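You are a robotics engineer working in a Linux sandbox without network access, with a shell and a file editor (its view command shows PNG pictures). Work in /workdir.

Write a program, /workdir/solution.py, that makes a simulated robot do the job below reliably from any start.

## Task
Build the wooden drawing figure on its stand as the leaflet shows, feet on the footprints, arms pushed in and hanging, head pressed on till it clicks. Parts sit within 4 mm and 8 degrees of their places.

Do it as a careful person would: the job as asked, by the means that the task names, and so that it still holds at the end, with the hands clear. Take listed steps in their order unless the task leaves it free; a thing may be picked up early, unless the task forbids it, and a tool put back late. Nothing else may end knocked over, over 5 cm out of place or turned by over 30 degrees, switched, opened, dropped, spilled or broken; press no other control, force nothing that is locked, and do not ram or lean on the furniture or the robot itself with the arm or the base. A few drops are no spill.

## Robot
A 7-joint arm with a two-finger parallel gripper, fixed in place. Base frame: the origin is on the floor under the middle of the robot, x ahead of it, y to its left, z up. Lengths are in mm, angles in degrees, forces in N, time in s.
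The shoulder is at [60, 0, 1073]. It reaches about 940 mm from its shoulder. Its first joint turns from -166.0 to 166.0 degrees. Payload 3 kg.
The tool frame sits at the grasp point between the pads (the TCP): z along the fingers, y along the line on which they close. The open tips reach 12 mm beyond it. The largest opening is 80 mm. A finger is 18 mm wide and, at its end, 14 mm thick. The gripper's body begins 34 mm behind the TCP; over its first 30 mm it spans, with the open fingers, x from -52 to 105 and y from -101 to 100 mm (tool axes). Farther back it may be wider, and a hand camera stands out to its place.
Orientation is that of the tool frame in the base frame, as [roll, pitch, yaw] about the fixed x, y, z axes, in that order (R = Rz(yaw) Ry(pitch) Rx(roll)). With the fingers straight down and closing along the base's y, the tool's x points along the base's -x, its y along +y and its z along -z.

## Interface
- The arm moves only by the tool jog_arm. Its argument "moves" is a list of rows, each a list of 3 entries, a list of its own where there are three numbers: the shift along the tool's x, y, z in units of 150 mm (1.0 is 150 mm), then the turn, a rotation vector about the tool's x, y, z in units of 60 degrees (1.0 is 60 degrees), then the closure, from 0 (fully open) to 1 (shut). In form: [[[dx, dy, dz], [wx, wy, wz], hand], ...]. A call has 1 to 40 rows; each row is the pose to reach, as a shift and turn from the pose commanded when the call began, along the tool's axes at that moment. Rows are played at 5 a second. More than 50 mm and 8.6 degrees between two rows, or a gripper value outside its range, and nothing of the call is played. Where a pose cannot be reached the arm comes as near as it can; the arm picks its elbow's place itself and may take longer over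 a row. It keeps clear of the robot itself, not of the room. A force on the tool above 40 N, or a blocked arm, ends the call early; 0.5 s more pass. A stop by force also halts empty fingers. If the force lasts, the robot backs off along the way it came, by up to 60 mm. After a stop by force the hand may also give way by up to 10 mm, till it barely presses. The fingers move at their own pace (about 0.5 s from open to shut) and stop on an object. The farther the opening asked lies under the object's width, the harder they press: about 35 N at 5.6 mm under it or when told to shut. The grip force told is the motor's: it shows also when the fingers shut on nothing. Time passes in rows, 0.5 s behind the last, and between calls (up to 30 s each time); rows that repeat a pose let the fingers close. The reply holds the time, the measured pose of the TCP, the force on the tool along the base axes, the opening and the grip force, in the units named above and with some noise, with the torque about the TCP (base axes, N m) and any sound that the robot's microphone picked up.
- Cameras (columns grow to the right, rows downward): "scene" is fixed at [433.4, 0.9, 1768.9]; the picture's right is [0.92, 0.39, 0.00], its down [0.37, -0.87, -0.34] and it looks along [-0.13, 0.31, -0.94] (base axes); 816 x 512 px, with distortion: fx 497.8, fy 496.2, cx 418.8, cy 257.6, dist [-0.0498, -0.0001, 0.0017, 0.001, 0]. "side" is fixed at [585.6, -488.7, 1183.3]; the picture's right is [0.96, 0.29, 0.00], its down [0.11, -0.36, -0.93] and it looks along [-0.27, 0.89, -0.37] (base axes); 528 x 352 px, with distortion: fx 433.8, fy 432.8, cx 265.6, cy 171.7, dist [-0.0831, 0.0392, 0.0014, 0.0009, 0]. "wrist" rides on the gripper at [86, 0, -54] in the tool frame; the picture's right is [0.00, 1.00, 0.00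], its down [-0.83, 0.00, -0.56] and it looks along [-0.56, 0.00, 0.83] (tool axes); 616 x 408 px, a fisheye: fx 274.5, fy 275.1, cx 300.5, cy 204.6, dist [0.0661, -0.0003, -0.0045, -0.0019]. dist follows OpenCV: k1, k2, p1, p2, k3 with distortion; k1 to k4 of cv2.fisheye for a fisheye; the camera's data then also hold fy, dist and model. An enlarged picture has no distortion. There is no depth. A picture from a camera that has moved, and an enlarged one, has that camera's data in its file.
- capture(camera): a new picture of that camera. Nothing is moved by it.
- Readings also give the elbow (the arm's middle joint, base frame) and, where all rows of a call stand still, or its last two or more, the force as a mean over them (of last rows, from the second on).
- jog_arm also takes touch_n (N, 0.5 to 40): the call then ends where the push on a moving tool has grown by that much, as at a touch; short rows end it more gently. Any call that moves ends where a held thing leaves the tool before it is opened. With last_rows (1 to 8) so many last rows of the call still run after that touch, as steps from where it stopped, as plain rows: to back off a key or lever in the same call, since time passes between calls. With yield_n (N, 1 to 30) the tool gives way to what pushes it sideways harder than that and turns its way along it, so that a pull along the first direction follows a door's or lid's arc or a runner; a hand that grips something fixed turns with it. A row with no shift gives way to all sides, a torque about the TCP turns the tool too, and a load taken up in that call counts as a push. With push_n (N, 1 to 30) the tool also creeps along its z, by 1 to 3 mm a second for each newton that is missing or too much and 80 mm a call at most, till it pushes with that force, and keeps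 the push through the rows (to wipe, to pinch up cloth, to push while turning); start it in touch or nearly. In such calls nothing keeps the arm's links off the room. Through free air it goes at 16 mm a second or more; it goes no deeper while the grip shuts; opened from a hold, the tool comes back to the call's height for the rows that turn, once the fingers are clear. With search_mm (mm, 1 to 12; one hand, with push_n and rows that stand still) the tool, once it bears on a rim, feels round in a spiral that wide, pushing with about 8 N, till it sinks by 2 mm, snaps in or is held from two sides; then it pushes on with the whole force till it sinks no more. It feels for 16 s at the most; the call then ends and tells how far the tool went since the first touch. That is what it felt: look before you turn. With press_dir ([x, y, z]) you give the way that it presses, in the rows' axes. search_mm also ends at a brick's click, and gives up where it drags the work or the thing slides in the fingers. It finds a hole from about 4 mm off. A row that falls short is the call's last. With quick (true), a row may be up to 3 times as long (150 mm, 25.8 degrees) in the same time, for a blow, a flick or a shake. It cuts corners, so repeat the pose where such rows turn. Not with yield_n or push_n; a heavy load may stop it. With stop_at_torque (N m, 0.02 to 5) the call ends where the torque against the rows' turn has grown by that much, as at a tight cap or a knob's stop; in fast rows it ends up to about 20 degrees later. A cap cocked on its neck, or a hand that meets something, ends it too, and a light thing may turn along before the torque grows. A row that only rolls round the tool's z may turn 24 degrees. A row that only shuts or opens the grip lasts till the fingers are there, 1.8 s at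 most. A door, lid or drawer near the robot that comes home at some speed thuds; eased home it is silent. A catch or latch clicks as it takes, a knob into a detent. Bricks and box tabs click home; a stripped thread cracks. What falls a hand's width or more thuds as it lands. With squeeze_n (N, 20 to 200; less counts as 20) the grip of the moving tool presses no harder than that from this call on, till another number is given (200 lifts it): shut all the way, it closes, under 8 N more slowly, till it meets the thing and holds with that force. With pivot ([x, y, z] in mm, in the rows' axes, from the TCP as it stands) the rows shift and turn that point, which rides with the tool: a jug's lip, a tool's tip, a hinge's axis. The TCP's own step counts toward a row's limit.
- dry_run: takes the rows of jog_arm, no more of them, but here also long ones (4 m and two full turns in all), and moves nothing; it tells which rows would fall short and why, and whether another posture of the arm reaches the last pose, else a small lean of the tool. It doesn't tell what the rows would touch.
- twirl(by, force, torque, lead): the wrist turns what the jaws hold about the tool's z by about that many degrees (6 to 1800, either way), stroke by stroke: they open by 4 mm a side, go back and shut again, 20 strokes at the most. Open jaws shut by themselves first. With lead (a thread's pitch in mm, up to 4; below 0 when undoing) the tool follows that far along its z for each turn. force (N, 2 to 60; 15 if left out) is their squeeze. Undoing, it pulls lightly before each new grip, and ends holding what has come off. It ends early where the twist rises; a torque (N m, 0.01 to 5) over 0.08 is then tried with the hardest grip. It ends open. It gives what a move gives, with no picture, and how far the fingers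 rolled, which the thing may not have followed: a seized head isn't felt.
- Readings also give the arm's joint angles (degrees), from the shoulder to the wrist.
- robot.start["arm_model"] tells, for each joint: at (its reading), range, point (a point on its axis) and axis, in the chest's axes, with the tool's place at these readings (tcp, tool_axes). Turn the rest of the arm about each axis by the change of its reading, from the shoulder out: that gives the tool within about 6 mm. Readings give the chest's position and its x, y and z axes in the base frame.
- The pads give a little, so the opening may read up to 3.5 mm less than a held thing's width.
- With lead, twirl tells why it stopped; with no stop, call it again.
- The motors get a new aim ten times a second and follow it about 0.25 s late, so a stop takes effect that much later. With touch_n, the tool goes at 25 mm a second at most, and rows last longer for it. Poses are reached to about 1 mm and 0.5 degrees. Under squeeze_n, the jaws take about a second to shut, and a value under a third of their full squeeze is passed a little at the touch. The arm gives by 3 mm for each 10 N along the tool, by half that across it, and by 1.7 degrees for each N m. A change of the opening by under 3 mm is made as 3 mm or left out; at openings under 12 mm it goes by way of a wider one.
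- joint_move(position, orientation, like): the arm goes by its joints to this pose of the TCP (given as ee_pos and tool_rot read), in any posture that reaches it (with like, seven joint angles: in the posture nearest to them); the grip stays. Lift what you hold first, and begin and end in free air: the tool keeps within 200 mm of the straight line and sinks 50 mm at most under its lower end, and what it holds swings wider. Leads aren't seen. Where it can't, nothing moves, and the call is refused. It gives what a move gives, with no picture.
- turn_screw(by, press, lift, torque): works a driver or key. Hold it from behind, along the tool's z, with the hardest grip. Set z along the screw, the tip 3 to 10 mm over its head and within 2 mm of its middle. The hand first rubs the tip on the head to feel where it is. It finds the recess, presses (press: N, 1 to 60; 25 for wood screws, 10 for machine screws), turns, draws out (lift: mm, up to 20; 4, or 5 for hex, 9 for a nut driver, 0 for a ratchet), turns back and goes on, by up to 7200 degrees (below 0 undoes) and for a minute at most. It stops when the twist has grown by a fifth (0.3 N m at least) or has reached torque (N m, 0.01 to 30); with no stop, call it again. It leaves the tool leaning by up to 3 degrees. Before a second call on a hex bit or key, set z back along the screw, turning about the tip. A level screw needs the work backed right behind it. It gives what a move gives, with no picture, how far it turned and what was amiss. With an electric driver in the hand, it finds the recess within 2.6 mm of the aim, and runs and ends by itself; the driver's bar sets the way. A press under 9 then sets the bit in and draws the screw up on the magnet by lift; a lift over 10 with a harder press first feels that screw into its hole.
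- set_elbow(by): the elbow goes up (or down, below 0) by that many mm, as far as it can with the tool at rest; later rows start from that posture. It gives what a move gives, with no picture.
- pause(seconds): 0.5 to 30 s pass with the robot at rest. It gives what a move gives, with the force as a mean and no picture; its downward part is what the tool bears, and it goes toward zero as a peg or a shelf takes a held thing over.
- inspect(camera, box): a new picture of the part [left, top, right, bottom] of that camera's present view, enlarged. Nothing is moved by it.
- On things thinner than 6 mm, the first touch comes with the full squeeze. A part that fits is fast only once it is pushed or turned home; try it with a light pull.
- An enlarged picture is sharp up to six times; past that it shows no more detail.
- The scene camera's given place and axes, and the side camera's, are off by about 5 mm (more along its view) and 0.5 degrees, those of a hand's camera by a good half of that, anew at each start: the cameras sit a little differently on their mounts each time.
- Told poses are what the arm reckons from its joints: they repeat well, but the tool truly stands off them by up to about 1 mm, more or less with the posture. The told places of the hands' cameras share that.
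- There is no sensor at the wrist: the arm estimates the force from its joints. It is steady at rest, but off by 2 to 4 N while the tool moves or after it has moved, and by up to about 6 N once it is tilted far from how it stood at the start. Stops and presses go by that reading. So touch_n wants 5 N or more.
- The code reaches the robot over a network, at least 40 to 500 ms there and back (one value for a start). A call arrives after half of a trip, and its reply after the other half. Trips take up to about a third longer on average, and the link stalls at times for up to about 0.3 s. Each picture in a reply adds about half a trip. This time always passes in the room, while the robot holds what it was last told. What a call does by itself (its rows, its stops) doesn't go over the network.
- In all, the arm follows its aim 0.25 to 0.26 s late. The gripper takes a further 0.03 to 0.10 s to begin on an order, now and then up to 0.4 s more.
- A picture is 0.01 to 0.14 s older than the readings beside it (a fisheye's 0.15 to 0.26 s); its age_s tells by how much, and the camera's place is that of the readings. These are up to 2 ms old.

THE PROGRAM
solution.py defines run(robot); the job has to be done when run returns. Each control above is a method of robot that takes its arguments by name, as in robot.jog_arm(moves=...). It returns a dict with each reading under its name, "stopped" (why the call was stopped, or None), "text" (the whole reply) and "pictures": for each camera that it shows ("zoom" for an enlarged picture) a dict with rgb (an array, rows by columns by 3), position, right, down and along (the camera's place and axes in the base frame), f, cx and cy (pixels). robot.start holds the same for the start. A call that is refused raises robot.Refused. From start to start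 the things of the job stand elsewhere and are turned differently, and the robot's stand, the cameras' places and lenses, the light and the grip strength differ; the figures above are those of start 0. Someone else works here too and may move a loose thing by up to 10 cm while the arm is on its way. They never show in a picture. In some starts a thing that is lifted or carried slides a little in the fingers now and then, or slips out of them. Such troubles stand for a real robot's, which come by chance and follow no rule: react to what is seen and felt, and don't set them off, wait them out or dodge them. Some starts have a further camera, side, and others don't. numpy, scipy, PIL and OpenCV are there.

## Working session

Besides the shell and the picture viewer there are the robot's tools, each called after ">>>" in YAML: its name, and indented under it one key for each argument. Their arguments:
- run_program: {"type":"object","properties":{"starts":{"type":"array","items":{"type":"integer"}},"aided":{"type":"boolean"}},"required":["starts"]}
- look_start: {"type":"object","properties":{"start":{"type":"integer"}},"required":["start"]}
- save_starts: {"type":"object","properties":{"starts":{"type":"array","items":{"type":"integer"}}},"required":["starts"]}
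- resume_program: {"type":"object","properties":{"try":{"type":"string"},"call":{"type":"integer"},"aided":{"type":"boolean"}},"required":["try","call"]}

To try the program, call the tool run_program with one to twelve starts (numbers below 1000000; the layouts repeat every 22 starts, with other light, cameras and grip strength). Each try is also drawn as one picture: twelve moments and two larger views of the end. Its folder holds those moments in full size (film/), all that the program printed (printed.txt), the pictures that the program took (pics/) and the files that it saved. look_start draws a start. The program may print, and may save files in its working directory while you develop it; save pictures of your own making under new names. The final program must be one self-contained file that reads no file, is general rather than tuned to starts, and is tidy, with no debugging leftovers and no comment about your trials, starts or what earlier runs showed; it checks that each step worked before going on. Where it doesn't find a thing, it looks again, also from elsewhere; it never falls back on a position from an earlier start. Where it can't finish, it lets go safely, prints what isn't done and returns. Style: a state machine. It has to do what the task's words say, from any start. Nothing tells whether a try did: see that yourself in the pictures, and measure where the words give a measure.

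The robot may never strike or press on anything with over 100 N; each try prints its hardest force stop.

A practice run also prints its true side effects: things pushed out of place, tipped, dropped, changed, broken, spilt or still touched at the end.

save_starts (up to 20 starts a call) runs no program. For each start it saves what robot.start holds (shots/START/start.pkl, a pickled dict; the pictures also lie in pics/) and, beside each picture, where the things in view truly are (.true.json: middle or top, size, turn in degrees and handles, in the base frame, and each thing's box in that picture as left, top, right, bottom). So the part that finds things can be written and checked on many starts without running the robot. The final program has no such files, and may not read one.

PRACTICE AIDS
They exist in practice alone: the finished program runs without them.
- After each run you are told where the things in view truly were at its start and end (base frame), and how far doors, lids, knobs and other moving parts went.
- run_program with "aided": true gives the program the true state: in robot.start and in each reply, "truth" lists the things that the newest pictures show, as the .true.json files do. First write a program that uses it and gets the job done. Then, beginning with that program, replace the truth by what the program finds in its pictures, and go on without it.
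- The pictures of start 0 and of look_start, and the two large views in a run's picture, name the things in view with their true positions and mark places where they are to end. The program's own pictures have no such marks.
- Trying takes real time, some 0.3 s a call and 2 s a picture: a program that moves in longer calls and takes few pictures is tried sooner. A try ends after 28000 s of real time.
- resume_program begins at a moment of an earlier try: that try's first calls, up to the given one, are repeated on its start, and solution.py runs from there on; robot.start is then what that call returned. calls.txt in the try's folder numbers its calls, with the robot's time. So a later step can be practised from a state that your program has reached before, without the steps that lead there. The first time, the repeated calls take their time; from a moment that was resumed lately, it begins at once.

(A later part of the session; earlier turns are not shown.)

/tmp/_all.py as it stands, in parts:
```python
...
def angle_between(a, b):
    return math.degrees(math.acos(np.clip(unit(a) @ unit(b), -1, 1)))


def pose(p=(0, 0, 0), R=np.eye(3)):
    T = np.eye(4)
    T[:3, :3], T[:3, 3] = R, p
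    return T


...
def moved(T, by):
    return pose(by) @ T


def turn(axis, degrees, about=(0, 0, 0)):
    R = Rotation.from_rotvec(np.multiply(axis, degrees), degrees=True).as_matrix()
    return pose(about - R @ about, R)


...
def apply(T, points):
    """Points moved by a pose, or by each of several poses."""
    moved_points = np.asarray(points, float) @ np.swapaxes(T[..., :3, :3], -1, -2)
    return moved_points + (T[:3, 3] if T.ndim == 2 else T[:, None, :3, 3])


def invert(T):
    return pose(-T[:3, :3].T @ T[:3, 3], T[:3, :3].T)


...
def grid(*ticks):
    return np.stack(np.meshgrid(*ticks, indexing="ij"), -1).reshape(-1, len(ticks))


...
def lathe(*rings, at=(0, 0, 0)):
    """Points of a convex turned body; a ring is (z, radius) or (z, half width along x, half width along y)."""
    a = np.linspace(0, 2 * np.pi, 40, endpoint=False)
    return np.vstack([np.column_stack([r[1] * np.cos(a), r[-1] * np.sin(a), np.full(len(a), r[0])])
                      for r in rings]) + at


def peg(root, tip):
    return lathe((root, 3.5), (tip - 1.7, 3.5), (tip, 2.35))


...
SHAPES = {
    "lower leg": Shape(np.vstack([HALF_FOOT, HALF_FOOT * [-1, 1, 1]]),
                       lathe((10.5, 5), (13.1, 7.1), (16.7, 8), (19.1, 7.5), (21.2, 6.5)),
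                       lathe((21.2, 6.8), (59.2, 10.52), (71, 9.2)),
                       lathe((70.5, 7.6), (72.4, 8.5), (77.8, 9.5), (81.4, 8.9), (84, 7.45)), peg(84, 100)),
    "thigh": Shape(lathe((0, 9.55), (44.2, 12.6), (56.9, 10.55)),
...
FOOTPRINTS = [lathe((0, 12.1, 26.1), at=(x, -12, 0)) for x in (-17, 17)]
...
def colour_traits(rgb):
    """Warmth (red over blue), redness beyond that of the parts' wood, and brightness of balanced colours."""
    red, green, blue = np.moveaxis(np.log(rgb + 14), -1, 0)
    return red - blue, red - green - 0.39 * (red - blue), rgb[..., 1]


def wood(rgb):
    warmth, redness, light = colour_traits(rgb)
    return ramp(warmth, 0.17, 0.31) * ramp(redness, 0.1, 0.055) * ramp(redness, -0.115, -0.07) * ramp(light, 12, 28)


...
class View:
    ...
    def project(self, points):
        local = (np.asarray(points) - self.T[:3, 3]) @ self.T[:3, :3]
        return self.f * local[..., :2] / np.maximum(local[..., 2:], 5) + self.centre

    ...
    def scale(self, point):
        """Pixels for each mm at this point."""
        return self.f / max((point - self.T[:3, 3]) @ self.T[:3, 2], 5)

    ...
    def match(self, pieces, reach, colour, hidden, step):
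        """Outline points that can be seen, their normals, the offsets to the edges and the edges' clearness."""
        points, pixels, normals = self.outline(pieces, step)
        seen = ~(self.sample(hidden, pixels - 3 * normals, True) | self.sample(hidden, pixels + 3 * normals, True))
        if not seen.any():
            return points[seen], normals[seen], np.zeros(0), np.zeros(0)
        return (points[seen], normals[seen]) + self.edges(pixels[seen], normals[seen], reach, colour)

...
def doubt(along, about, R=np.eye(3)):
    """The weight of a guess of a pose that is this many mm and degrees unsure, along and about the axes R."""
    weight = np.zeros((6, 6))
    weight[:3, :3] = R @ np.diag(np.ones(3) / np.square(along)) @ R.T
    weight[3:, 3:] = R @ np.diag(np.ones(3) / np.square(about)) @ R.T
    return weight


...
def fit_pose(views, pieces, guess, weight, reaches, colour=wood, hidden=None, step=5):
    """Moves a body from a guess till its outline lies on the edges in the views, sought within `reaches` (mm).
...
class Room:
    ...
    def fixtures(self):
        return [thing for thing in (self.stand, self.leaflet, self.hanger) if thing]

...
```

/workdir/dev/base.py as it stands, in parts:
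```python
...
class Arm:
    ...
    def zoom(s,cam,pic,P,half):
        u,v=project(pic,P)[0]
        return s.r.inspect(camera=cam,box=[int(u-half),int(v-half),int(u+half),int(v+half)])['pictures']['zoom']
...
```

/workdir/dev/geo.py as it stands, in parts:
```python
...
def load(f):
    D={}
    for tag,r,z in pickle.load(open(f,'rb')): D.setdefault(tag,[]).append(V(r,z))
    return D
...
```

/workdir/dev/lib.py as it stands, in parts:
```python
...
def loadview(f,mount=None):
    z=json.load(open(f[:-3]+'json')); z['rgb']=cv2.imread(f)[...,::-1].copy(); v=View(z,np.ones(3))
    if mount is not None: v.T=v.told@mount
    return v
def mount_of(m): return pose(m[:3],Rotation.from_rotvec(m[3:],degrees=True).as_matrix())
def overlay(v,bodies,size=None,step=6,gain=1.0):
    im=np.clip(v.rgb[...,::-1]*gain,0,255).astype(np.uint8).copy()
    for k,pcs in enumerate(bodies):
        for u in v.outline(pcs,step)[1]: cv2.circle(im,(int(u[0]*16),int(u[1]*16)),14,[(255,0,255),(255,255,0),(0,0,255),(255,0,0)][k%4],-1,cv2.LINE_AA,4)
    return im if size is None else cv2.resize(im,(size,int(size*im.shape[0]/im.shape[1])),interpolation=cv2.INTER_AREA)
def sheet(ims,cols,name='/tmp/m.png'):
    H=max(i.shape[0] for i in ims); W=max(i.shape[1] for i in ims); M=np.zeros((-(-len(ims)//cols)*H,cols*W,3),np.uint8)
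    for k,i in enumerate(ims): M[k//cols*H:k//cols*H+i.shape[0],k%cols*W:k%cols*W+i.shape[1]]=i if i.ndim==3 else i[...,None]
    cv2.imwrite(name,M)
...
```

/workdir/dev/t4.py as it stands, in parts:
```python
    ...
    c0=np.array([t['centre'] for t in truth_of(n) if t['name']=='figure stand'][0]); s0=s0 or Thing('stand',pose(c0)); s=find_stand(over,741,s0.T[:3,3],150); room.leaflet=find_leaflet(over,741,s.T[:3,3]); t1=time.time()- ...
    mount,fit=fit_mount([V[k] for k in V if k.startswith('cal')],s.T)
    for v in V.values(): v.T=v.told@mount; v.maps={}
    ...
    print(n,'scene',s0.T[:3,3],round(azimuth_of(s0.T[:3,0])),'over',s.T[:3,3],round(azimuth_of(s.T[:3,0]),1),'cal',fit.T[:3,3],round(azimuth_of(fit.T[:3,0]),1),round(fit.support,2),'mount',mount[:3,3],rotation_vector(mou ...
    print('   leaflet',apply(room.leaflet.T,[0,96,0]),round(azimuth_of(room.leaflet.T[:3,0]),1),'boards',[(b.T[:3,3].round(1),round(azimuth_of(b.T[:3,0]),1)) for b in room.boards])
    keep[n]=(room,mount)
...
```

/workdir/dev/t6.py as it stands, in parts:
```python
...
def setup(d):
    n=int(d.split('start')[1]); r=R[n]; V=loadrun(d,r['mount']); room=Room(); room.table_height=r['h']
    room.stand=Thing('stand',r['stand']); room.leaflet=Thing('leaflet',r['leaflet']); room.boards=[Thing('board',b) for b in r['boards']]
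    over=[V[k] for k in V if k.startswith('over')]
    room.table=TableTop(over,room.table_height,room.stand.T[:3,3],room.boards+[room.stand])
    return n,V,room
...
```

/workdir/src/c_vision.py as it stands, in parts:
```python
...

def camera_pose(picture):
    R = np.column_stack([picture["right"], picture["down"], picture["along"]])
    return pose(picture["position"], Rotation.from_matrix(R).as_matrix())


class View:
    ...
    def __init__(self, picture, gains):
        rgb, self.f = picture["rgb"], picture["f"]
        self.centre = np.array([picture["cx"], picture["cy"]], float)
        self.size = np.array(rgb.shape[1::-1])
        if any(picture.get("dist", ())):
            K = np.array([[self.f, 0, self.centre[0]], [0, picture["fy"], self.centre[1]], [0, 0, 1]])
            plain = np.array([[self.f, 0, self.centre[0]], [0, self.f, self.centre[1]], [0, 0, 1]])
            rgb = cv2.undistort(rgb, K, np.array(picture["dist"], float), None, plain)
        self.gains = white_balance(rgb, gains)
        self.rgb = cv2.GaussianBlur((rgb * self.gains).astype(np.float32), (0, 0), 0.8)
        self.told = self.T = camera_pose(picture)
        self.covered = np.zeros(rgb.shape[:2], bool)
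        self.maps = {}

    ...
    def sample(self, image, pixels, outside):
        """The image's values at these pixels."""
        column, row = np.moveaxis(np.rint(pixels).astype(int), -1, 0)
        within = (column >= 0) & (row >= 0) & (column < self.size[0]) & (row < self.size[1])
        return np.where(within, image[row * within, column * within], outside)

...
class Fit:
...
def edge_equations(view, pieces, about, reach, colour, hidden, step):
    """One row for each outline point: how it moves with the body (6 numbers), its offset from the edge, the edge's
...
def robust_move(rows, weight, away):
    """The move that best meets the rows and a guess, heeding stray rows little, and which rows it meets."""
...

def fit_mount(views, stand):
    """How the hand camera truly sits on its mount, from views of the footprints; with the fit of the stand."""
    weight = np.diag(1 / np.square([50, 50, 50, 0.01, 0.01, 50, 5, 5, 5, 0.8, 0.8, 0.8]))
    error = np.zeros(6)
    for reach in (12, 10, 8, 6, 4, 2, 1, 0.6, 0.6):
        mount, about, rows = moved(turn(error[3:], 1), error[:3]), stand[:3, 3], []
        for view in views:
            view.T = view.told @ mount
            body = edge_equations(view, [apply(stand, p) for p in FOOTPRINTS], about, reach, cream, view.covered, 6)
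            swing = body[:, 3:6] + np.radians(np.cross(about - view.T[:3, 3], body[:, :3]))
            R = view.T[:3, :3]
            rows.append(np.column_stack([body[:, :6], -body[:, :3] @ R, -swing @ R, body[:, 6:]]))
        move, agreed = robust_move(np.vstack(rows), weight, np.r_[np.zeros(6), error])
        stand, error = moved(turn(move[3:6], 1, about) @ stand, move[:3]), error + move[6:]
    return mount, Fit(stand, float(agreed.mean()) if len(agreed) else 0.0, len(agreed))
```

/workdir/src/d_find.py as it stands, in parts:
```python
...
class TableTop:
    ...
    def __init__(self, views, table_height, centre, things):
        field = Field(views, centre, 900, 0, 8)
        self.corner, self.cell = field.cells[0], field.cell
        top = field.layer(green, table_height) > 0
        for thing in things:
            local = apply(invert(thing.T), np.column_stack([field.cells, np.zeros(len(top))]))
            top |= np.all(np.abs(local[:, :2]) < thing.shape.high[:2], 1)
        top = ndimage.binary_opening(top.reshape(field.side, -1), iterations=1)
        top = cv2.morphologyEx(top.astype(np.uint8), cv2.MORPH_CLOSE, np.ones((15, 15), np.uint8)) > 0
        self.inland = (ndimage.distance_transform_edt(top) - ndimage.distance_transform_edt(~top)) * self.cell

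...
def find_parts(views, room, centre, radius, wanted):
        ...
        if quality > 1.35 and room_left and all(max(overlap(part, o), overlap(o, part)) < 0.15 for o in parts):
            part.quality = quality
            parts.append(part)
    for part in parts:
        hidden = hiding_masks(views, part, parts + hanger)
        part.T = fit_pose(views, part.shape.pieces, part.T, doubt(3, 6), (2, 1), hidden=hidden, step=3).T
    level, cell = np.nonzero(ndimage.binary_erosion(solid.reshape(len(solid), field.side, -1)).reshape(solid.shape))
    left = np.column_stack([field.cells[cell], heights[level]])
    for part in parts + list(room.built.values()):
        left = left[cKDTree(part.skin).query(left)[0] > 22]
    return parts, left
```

View /tmp/m.png

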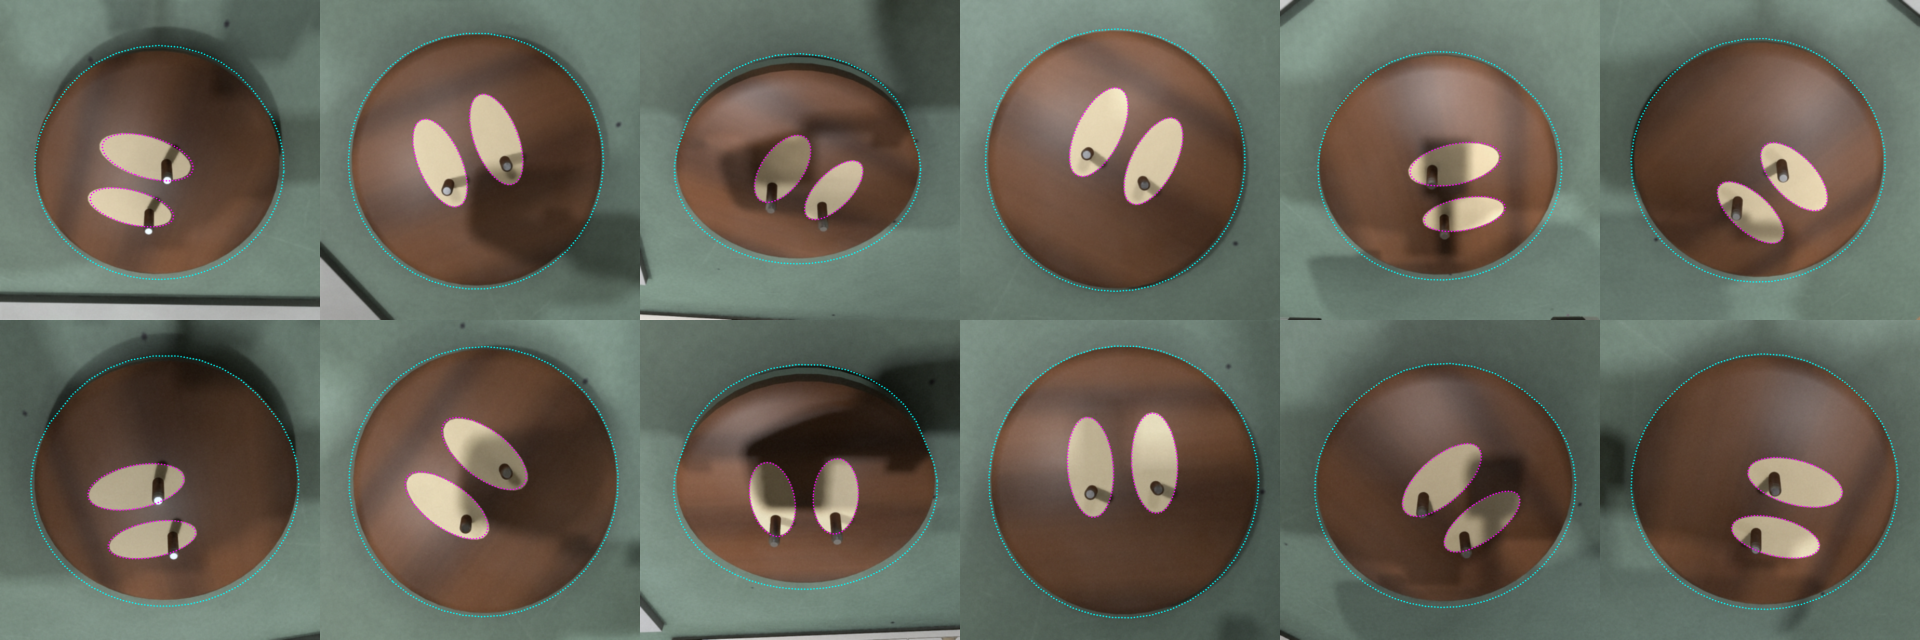

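```bash
cd /workdir && python - <<'E'
s=open('src/c_vision.py').read()
i=s.index('def fit_mount')
s=s[:i]+'''def fit_mount(views, stand):
    """How the hand camera truly sits on its mount, from views of the footprints; with the fit of the stand.

    The unknowns are the stand's move, the mount's error and, for each view, how far the arm stands off its readings.
    """
    spread = np.r_[50, 50, 50, 0.01, 0.01, 50, 2.5, 2.5, 4, 0.35, 0.35, 0.35, np.full(3 * len(views), 0.5)]
    error = np.zeros(len(spread))
    for reach in (10, 8, 6, 4, 2, 1, 0.6, 0.6):
        mount, about, rows = moved(turn(error[9:12], 1), error[6:9]), stand[:3, 3], []
        for view, stray, own in zip(views, error[12:].reshape(-1, 3), np.eye(len(views))):
            view.T = moved(view.told @ mount, stray)
            body = edge_equations(view, [apply(stand, p) for p in FOOTPRINTS], about, reach, cream, view.covered, 6)
            pull, R = body[:, :3], view.T[:3, :3]
            swing = body[:, 3:6] + np.radians(np.cross(about - view.T[:3, 3], pull))
            rows.append(np.column_stack([body[:, :6], -pull @ R, -swing @ R, np.kron(own, -pull), body[:, 6:]]))
        move, agreed = robust_move(np.vstack(rows), np.diag(spread ** -2), error)
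        stand = moved(turn(move[3:6], 1, about) @ stand, move[:3])
        error[6:] += move[6:]
    return mount, Fit(stand, float(agreed.mean()) if len(agreed) else 0.0, len(agreed))
'''
open('src/c_vision.py','w').write(s)
s=open('dev/t4.py').read()
s=s.replace("if k.startswith('cal')],s.T)","if k[:3] in ('cal','ove')],s.T)").replace("    print('   leaflet'","    print('   stand err',fit.T[:3,3]-c0-[0,0,1])\n    0 and print('   leaflet'")
open('dev/t4.py','w').write(s)
E
cd dev && python t4.py | sed 's/.*cal/cal/' && python t6.py 4 10 12 15 1
```

```text
cal [393.48 490.4  762.48] -27.6 0.97 mount [-2.47 -1.68  4.53] [-0.06  0.05  0.33] t [0.1 0.2 0.5]
   stand err [-1.52  1.4   0.48]
cal [644.47 -39.73 764.13] -87.2 0.98 mount [-2.97 -2.37  4.46] [ 0.16  0.15 -0.2 ] t [0.1 0.2 0.5]
   stand err [-1.53 -0.73  2.13]
cal [278.21 390.37 763.84] -39.1 0.98 mount [ 1.62 -0.65 -1.59] [0.37 0.12 0.01] t [0.1 0.2 0.5]
   stand err [ 0.21 -0.63  1.84]
cal [705.63  92.15 762.94] -92.5 0.97 mount [ 0.51 -1.91 -2.91] [ 0.04 -0.04 -0.26] t [0.1 0.2 0.5]
   stand err [0.63 1.15 0.94]
cal [405.68 469.68 763.26] -44.9 0.97 mount [-0.03 -1.51  0.94] [-0.14  0.24  0.09] t [0.1 0.2 0.5]
   stand err [0.68 0.68 1.26]
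cal [306.65 437.94 761.9 ] -62.6 0.98 mount [-0.35  3.47 -5.06] [-0.16  0.53  0.14] t [0.1 0.2 0.5]
   stand err [ 0.65 -0.06 -0.1 ]
cal [462.51 385.63 762.62] -46.6 0.98 mount [-3.08  1.12  5.89] [ 0.15  0.38 -0.07] t [0.1 0.2 0.5]
   stand err [-0.49  0.63  0.62]
cal [354.96 456.88 763.15] -64.2 0.98 mount [-0.08  0.85  0.59] [-0.11  0.47  0.2 ] t [0.1 0.2 0.5]
   stand err [-0.04 -2.12  1.15]
== start 1
 zone 1 hanger (array([675., 356., 749.]), 135) left 694 t 0.1 3.1
    chest block  q 1.93 err [-0.8  2.2 -0.3] tilt 2/0 
    head         q 1.91 err [-0.9  1.8  1.4] tilt 73/77 
    hip block    q 1.89 err [-0.5  1.8 -2. ] tilt 1/0 
    arm          q 1.79 err [-1.1  2.5 -0.1] tilt 87/89 
    arm          q 1.76 err [-0.5  2.4  0.2] tilt 88/89 
 zone 0 hanger None left 0 t 0.1 2.1
    lower leg    q 1.88 err [-1.1  2.9 -0.8] tilt 0/0 
    thigh        q 1.85 err [-1.3  2.7 -0.5] tilt 1/0 
    thigh        q 1.85 err [-1.2  2.4 -0.4] tilt 0/0 
    lower leg    q 1.85 err [-0.9  2.6 -1.2] tilt 0/0 
    waist ball   q 1.83 err [-1.6  1.  -1. ] tilt 4/0 
  MISSED []
== start 4
 zone 1 hanger (array([ 700., -304.,  750.]), 91) left 0 t 0.1 3.3
    chest block  q 1.85 err [ 0.3 -2.1 -0.8] tilt 1/0 
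    head         q 1.84 err [ 0.2 -1.2  0.4] tilt 75/77 
    hip block    q 1.83 err [-0.2 -2.1 -3.9] tilt 1/0 
    arm          q 1.73 err [-1.3 -1.6 -1. ] tilt 88/89 
    arm          q 1.69 err [ 0.2 -3.5 -0.2] tilt 91/89 
 zone 0 hanger None left 0 t 0.1 2.8
    waist ball   q 1.89 err [-0.8 -0.3 -1.1] tilt 7/0 
    thigh        q 1.88 err [-1.2 -0.4  1.3] tilt 0/0 
    thigh        q 1.87 err [-1.  -0.3  1. ] tilt 0/0 
    lower leg    q 1.86 err [-0.9 -0.5  0.6] tilt 0/0 
    lower leg    q 1.71 err [-2.3 -0.4  0.2] tilt 89/89 
  MISSED []
== start 10
 zone 1 hanger (array([512., 327., 749.]), 149) left 710 t 0.1 3.3
    head         q 1.89 err [ 1.6  0.4 -1.5] tilt 75/77 
    chest block  q 1.86 err [ 1.4  0.2 -1. ] tilt 2/0 
    hip block    q 1.83 err [ 1.5  1.3 -3.8] tilt 1/0 
    arm          q 1.76 err [0.4 0.9 1.4] tilt 89/89 
    arm          q 1.73 err [0.9 0.5 1.1] tilt 88/87 
 zone 0 hanger None left 0 t 0.1 2.1
    lower leg    q 1.78 err [-0.5 -0.3 -0.8] tilt 0/0 
    thigh        q 1.77 err [-0.9 -0.7 -0. ] tilt 1/0 
    thigh        q 1.76 err [-0.8 -0.1 -0.3] tilt 0/0 
    waist ball   q 1.76 err [ 0.6 -0.  -2.8] tilt 5/0 
    lower leg    q 1.76 err [-0.5  0.2 -1.1] tilt 0/0 
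  MISSED []
== start 12
 zone 1 hanger (array([706., 257., 749.]), 139) left 666 t 0.1 3.3
    chest block  q 1.83 err [-1.1 -0.5  0.9] tilt 0/0 
    head         q 1.83 err [-1.3  0.3  1.3] tilt 73/77 
    hip block    q 1.83 err [-0.5  0.7 -2. ] tilt 1/0 
    arm          q 1.78 err [-1.2  0.7  1.3] tilt 90/89 
    arm          q 1.70 err [-1.1  0.  -0.9] tilt 89/90 
 zone 0 hanger None left 0 t 0.1 2.7
    thigh        q 1.91 err [-1.1  0.4 -2.1] tilt 97/98 
    thigh        q 1.89 err [ 0.   1.7 -1.4] tilt 0/0 
    lower leg    q 1.86 err [ 0.2  1.6 -2.1] tilt 0/0 
    lower leg    q 1.76 err [-0.1  0.7 -1.5] tilt 1/0 
    waist ball   q 1.75 err [-0.5  1.1 -2.8] tilt 9/0 
  MISSED []
== start 15
 zone 1 hanger (array([626., 328., 750.]), 129) left 698 t 0.1 2.2
    hip block    q 1.80 err [-0.1 -1.7 -1.1] tilt 1/0 
    chest block  q 1.60 err [-0.9 -1.6  0.7] tilt 1/0 
 zone 0 hanger None left 0 t 0.1 2.5
    waist ball   q 1.87 err [ 0.2 -0.8  0.1] tilt 24/28 
    thigh        q 1.85 err [-0.1 -0.9  0.9] tilt 0/0 
    lower leg    q 1.84 err [ 0.1 -0.6 -0.3] tilt 0/0 
    thigh        q 1.84 err [ 1.3 -0.6  2.2] tilt 92/87 
    lower leg    q 1.82 err [ 0.1 -0.9  0.6] tilt 1/0 
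  MISSED [('wooden arm', [541.0, 286.0, 756.0], 89), ('wooden arm', [643.0, 160.0, 755.0], 95), ('wooden head', [578.0, 165.0, 762.0], 77)]
```

```bash
cd /workdir/dev && cat > t8.py <<'E'
from t6 import *
d=[d for d in RUNS if d.endswith('start15')][0]; n,V,room=setup(d); ims=[]; m=[]
F=sorted(glob.glob(d+'/pics/*zoom.png')); log=json.load(open(d+'/log.json'))
for k in V:
    if k.startswith('zone1'):
        v=V[k]; raw=cv2.imread(F[log[k]['n']]); ims.append(cv2.resize(raw[100:520,100:520],(380,380))); m.append(cv2.resize((np.nan_to_num(wood(v.rgb))*255).astype(np.uint8)[100:520,100:520],(380,380)))
        P=np.array([[541,286,757],[578,165,770],[643,160,757],[560,330,750]]); u=np.clip(v.project(P).astype(int),0,615)
        print(k,v.gains,[ (raw[y,x,::-1].tolist(),np.round(colour_traits(v.rgb[y,x])[:2],2).tolist()) for x,y in u])
sheet(ims+m,5)
E
python t8.py
```

```text
zone1_0 [0.9  1.   1.18] [([200, 155, 102], [0.36000001430511475, -0.0]), ([255, 251, 170], [0.12999999523162842, -0.14000000059604645]), ([159, 144, 121], [0.009999999776482582, -0.009999999776482582]), ([115, 86, 55], [0.41999998688697815, 0.0])]
zone1_1 [0.91 1.   1.18] [([142, 121, 95], [0.14000000059604645, 0.0]), ([255, 255, 185], [0.05999999865889549, -0.11999999731779099]), ([247, 208, 155], [0.1899999976158142, -0.009999999776482582]), ([255, 255, 165], [0.18000000715255737, -0.15000000596046448])]
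zone1_2 [0.9  1.   1.17] [([214, 193, 161], [0.05000000074505806, -0.009999999776482582]), ([253, 236, 150], [0.25, -0.12999999523162842]), ([178, 160, 132], [0.05000000074505806, -0.009999999776482582]), ([254, 216, 123], [0.41999998688697815, -0.10999999940395355])]
zone1_3 [0.9  1.   1.18] [([60, 50, 37], [0.1899999976158142, -0.0]), ([255, 249, 172], [0.12999999523162842, -0.11999999731779099]), ([242, 201, 134], [0.25999999046325684, -0.03999999910593033]), ([228, 169, 98], [0.5299999713897705, -0.019999999552965164])]
zone1_4 [0.9  1.   1.17] [([94, 86, 71], [0.019999999552965164, -0.009999999776482582]), ([255, 215, 138], [0.33000001311302185, -0.05999999865889549]), ([197, 168, 132], [0.1599999964237213, -0.0]), ([182, 132, 74], [0.550000011920929, -0.019999999552965164])]
```

View /tmp/m.png

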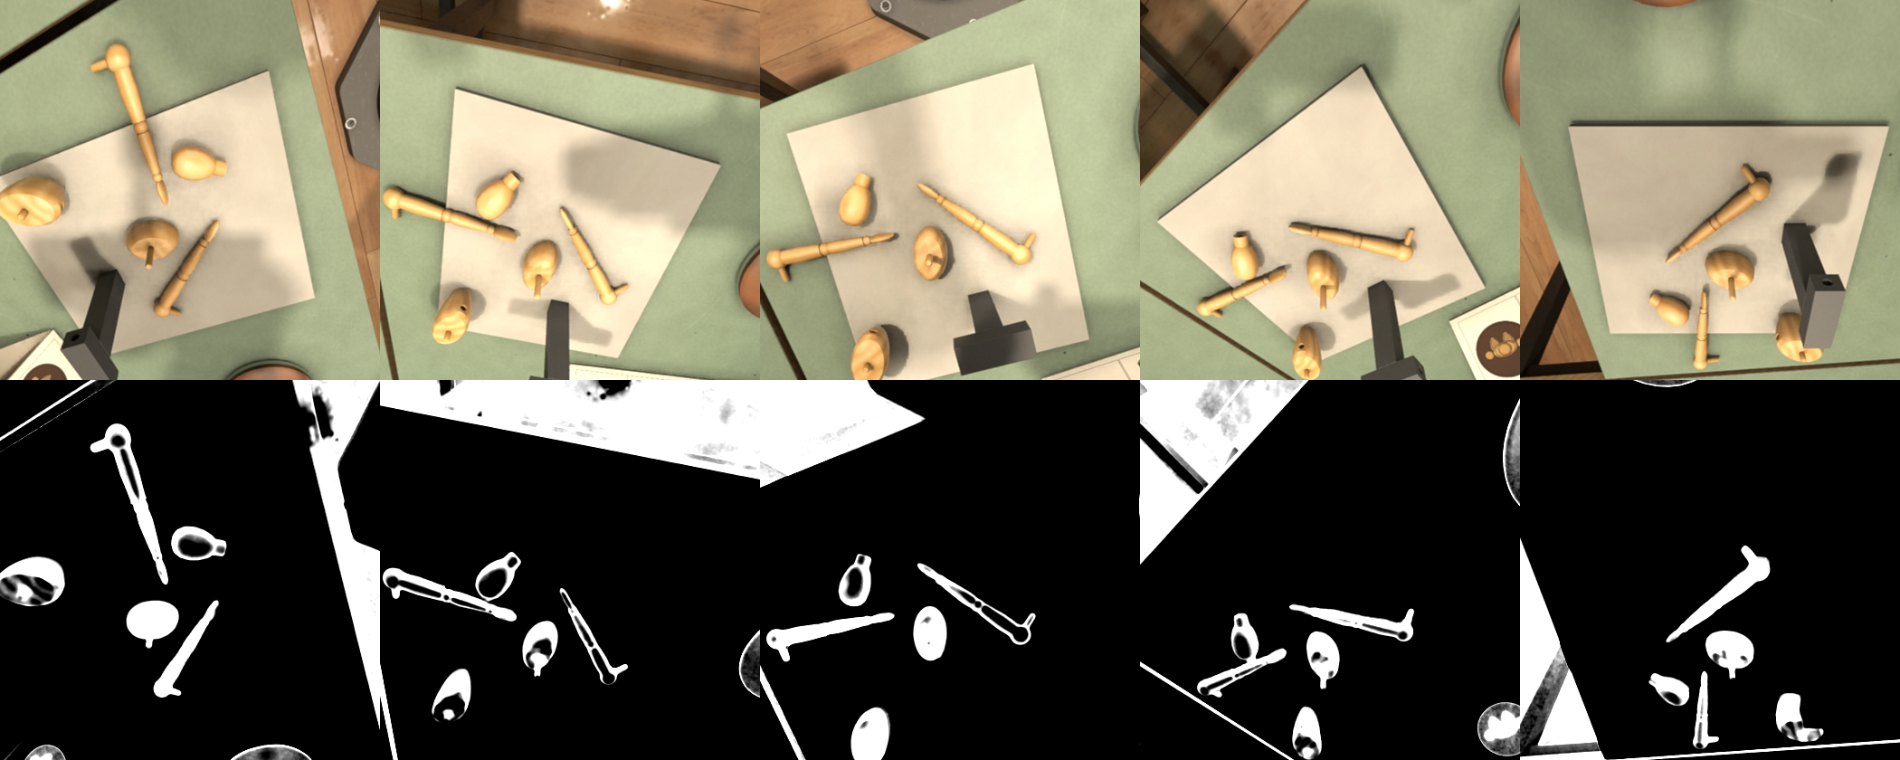

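```bash
cd /workdir && python - <<'E'
s=open('src/c_vision.py').read()
s=s.replace('''def camera_pose(picture):''','''def balanced(rgb, gains):
    """Balanced colours; where bright light has cut off the red, it is made up from green and blue."""
    colours = (rgb * gains).astype(np.float32)
    red = (colours[..., 1] + 14) ** (1 / 0.61) / (colours[..., 2] + 14) ** (0.39 / 0.61) - 14
    colours[..., 0] = np.where(rgb[..., 0] > 243, np.maximum(colours[..., 0], red), colours[..., 0])
    return colours


def camera_pose(picture):''')
s=s.replace("cv2.GaussianBlur((rgb * self.gains).astype(np.float32), (0, 0), 0.8)","cv2.GaussianBlur(balanced(rgb, self.gains), (0, 0), 0.8)")
open('src/c_vision.py','w').write(s)
s=open('src/d_find.py').read()
s=s.replace('''        top = ndimage.binary_opening(top.reshape(field.side, -1), iterations=1)
        top = cv2.morphologyEx(top.astype(np.uint8), cv2.MORPH_CLOSE, np.ones((15, 15), np.uint8)) > 0
''','''        top = ndimage.binary_opening(top.reshape(field.side, -1))
        top = ndimage.binary_fill_holes(ndimage.binary_closing(top, iterations=3))
''')
s=s.replace("for part in parts + list(room.built.values()):\n        left = left[cKDTree(part.skin)","for thing in parts + list(room.built.values()) + room.fixtures():\n        left = left[cKDTree(thing.skin)")
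open('src/d_find.py','w').write(s)
E
cd dev && python t6.py 15 1 7 | grep -v " q " ; cat > t9.py <<'E'
from t6 import *
ims=[]
for d in RUNS:
    n,V,room=setup(d); room.boards.sort(key=lambda b:apply(invert(room.leaflet.T),b.T[:3,3])[0]); b=room.boards[0].T
    if b[:3,0]@room.leaflet.T[:3,0]<0: b=b@turn(Z,180)
    P=grid(np.arange(-140,140,1.),np.arange(-160,160,1.),(8,)); acc=[]
    for k in V:
        if k.startswith('zone0'):
            v=V[k]; g=v.rgb[...,1]; g=np.abs(g-cv2.medianBlur(np.clip(g,0,255).astype(np.uint8),15)); acc.append(v.sample(g,v.project(apply(b,P)),0).reshape(280,320))
    ims.append(np.clip(np.median(acc,0)*10,0,255).astype(np.uint8).T[::-1])
sheet(ims,4)
E
python t9.py; ls ../runs; ls ../runs/005*/pics | head -50 | tr '\n' ' '
```

```text
== start 1
 zone 1 hanger (array([675., 356., 749.]), 135) left 21 t 0.1 3.4
 zone 0 hanger None left 0 t 0.1 2.3
  MISSED []
== start 7
 zone 1 hanger (array([553., 283., 749.]), 136) left 82 t 0.1 3.2
 zone 0 hanger None left 0 t 0.1 2.2
  MISSED []
== start 15
 zone 1 hanger (array([626., 328., 750.]), 129) left 0 t 0.1 3.1
 zone 0 hanger None left 0 t 0.1 2.7
  MISSED []
003_start0
004_start0
005_start0
006_start13
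006_start5
007_start13
008_start13
009_start0
010_start0
011_start0
012_start0
013_start0
014_start0
015_start0
016_start4
016_start7
017_start1
017_start10
017_start12
017_start15
017_start8
017_start9
018_start10
018_start12
000_scene.json 000_scene.png 000_side.json 000_side.png 000_wrist.json 000_wrist.png 007_zoom.json 007_zoom.png 013_zoom.json 013_zoom.png 019_zoom.json 019_zoom.png 025_zoom.json 025_zoom.png 031_zoom.json 031_zoom.png 037_zoom.json 037_zoom.png 043_zoom.json 043_zoom.png 049_zoom.json 049_zoom.png 055_zoom.json 055_zoom.png 061_zoom.json 061_zoom.png 067_zoom.json 067_zoom.png 073_zoom.json 073_zoom.png 079_zoom.json 079_zoom.png 086_zoom.json 086_zoom.png 092_zoom.json 092_zoom.png 098_zoom.json 098_zoom.png 104_zoom.json 104_zoom.png 110_zoom.json 110_zoom.png 116_zoom.json 116_zoom.png 122_zoom.json 122_zoom.png 128_zoom.json 128_zoom.png 134_zoom.json 134_zoom.png 
```

View /tmp/m.png

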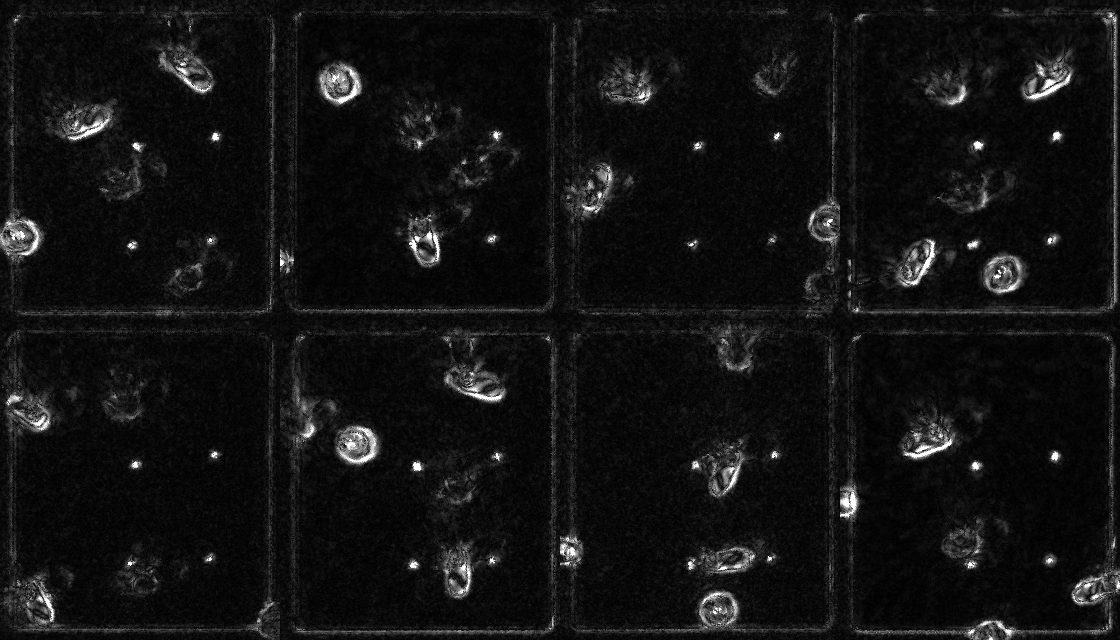

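```bash
cd /workdir/dev && cat > t10.py <<'E'
from lib import *
M=mount_of(np.array([-0.24,-1.73,-2.68,0.07,-0.18,-0.28]))
V=[loadview(f,M) for f in sorted(glob.glob('../runs/00[45]_start0/pics/*zoom.png'))]
tr=json.load(open('../shots/0/pics/'+[f for f in __import__('os').listdir('../shots/0/pics') if 'scene.true' in f][0]))['things']
ims=[]
for kind in ('hip block','chest block'):
    t=[t for t in tr if kind in t['name']][0]; sh=SHAPES[kind]; T=pose(t['centre'])@turn(Z,t['yaw'])@pose(-sh.middle)
    vs=[v for v in V if v.scale(T[:3,3])>3 and np.abs(v.project(apply(T,sh.middle))-v.size/2).max()<200 and (apply(T,sh.middle)-v.T[:3,3])@v.T[:3,2]>50]
    f=fit_pose(vs,sh.pieces,T,doubt(3,3),(4,2,1,.6)); print(kind,len(vs),f.support,f.T[:3,3],[round(90-angle_between(v.T[:3,3]-T[:3,3],Z)) for v in vs])
    vs.sort(key=lambda v:-angle_between(v.T[:3,3]-T[:3,3],Z))
    for v in vs[:3]:
        im=overlay(v,[[apply(f.T,p) for p in sh.pieces]],step=9); u=v.project(apply(f.T,sh.middle)).astype(int); h=int(45*v.scale(T[:3,3])); im=cv2.copyMakeBorder(im,h,h,h,h,0)[u[1]:u[1]+2*h,u[0]:u[0]+2*h]; ims.append(cv2.resize(im,(460,460)))
sheet(ims,3)
E
python t10.py
```

```text
hip block 4 0.9235364396654719 [637.06 151.73 750.46] [50, 42, 60, 88]
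chest block 4 0.8059171597633136 [593.9   48.48 750.48] [42, 47, 61, 88]
```

View /tmp/m.png

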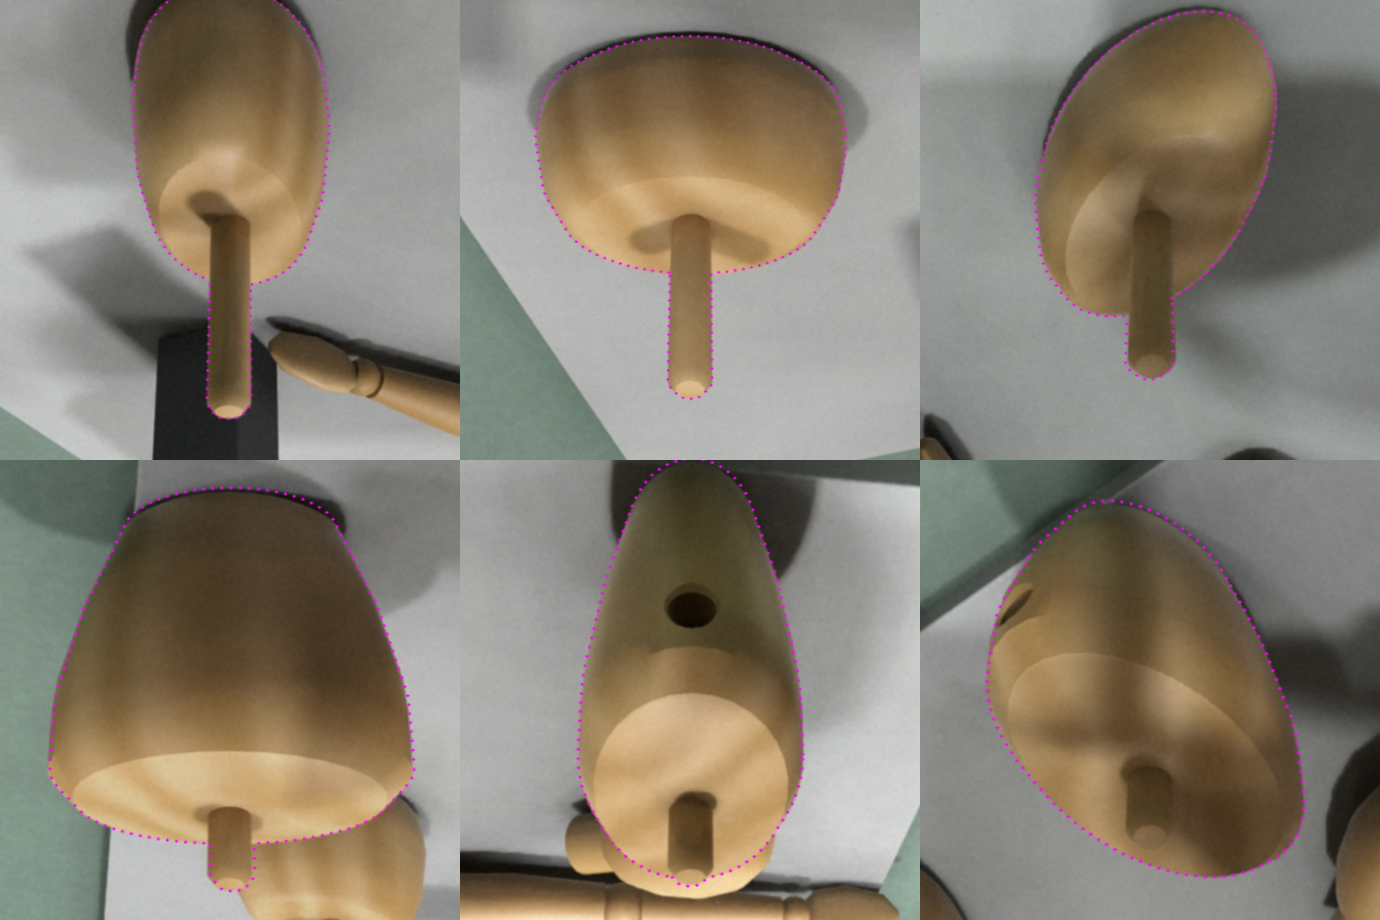

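```bash
cd /workdir/dev && cat > t11.py <<'E'
from lib import *
from scipy.optimize import least_squares
M=mount_of(np.array([-0.24,-1.73,-2.68,0.07,-0.18,-0.28]))
V=[loadview(f,M) for f in sorted(glob.glob('../runs/00[45]_start0/pics/*zoom.png'))]
tr=json.load(open(glob.glob('../shots/0/pics/*scene.true.json')[0]))['things']
for kind,p0,mk in (('hip block',[26.2,28.9,29.35,27,22.3,3.1,11.6,24,0.62],lambda p:[lathe(*[(z,r,r*p[8]) for z,r in zip((0,p[5],p[6],p[7],34),p[:5])]),peg(34,70)]),
                   ('chest block',[20.7,27.2,30.8,30.5,25,20.6,40.4,54,0.6],lambda p:[lathe(*[(z,r,r*p[8]) for z,r in zip((0,p[5],p[6],p[7],62),p[:5])]),peg(62,74)])):
    t=[t for t in tr if kind in t['name']][0]; sh=SHAPES[kind]; T=pose(t['centre'])@turn(Z,t['yaw'])@pose(-sh.middle)
    vs=[v for v in V if v.scale(T[:3,3])>3 and np.abs(v.project(apply(T,sh.middle))-v.size/2).max()<200 and (apply(T,sh.middle)-v.T[:3,3])@v.T[:3,2]>50]
    T=fit_pose(vs,sh.pieces,T,doubt(3,3),(4,2,1,.6)).T; p=np.r_[p0,np.zeros(6)]; sig=np.r_[[2]*5,[2]*3,.03,[2]*3,[.3,.3,2]]
    def body(p): 
        TT=T@moved(turn(p[12:],1),p[9:12]); return [apply(TT,x) for x in mk(p)]
    for it in range(4):
        E=[]
        for v in vs:
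            pts,n,off,cl=v.match(body(p),8,wood,v.covered,4); u=v.project(pts)+n*off[:,None]; E.append(u[cl>.15])
        def res(p):
            out=[]
            for v,u in zip(vs,E):
                ds=[]
                for pc in body(p):
                    h=ConvexHull(v.project(pc)).equations; ds.append((u@h[:,:2].T+h[:,2]).max(1))
                out.append(np.min(ds,0))
            return np.r_[np.concatenate(out),(p-np.r_[p0,np.zeros(6)])/sig*2]
        r=least_squares(res,p,loss='cauchy',f_scale=.8,diff_step=None,x_scale=sig); p=r.x
    print(kind,p.round(2),np.median(np.abs(r.fun)),np.mean(np.abs(r.fun)<1.5),T[2,3])
E
python t11.py
```

```text
hip block [25.93 29.07 29.3  26.6  21.13  2.93 12.38 25.72  0.62 -0.03 -0.05 -0.04 -0.01  0.03  0.15] 0.679017454841313 0.8073308270676691 750.4558300661694
chest block [20.49 27.   30.88 30.55 20.97 19.2  38.38 53.    0.6   0.39 -0.23  1.2  -0.32 -0.65 -0.23] 0.5634162085638081 0.7914438502673797 750.48297705279
```

```bash
cd /workdir/dev && sed -i 's/\[2\]\*3,\[.3,.3,2\]\]/[2,2,.02],[.05,.05,2]]/; s/T=fit_pose(vs,sh.pieces,T,doubt(3,3),(4,2,1,.6)).T;/T[2,3]=750.45; T=fit_pose(vs,sh.pieces,T,doubt((3,3,.01),(.01,.01,3)),(4,2,1,.6)).T;/; s/loss=.cauchy.,f_scale=.8/loss="soft_l1",f_scale=.6/' t11.py && python t11.py
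```

```text
hip block [26.01 28.8  29.36 26.61 21.17  2.63 11.9  25.67  0.62  0.01 -0.08 -0.   -0.1  -0.02  0.1 ] 0.7942991630603728 0.8073308270676691 750.449387166695
chest block [19.06 26.23 30.86 30.62 22.2  16.95 38.95 54.19  0.6  -0.07  0.01 -0.   -0.06 -0.06 -0.47] 0.8859068638845429 0.7307297019527236 750.453328178375
```

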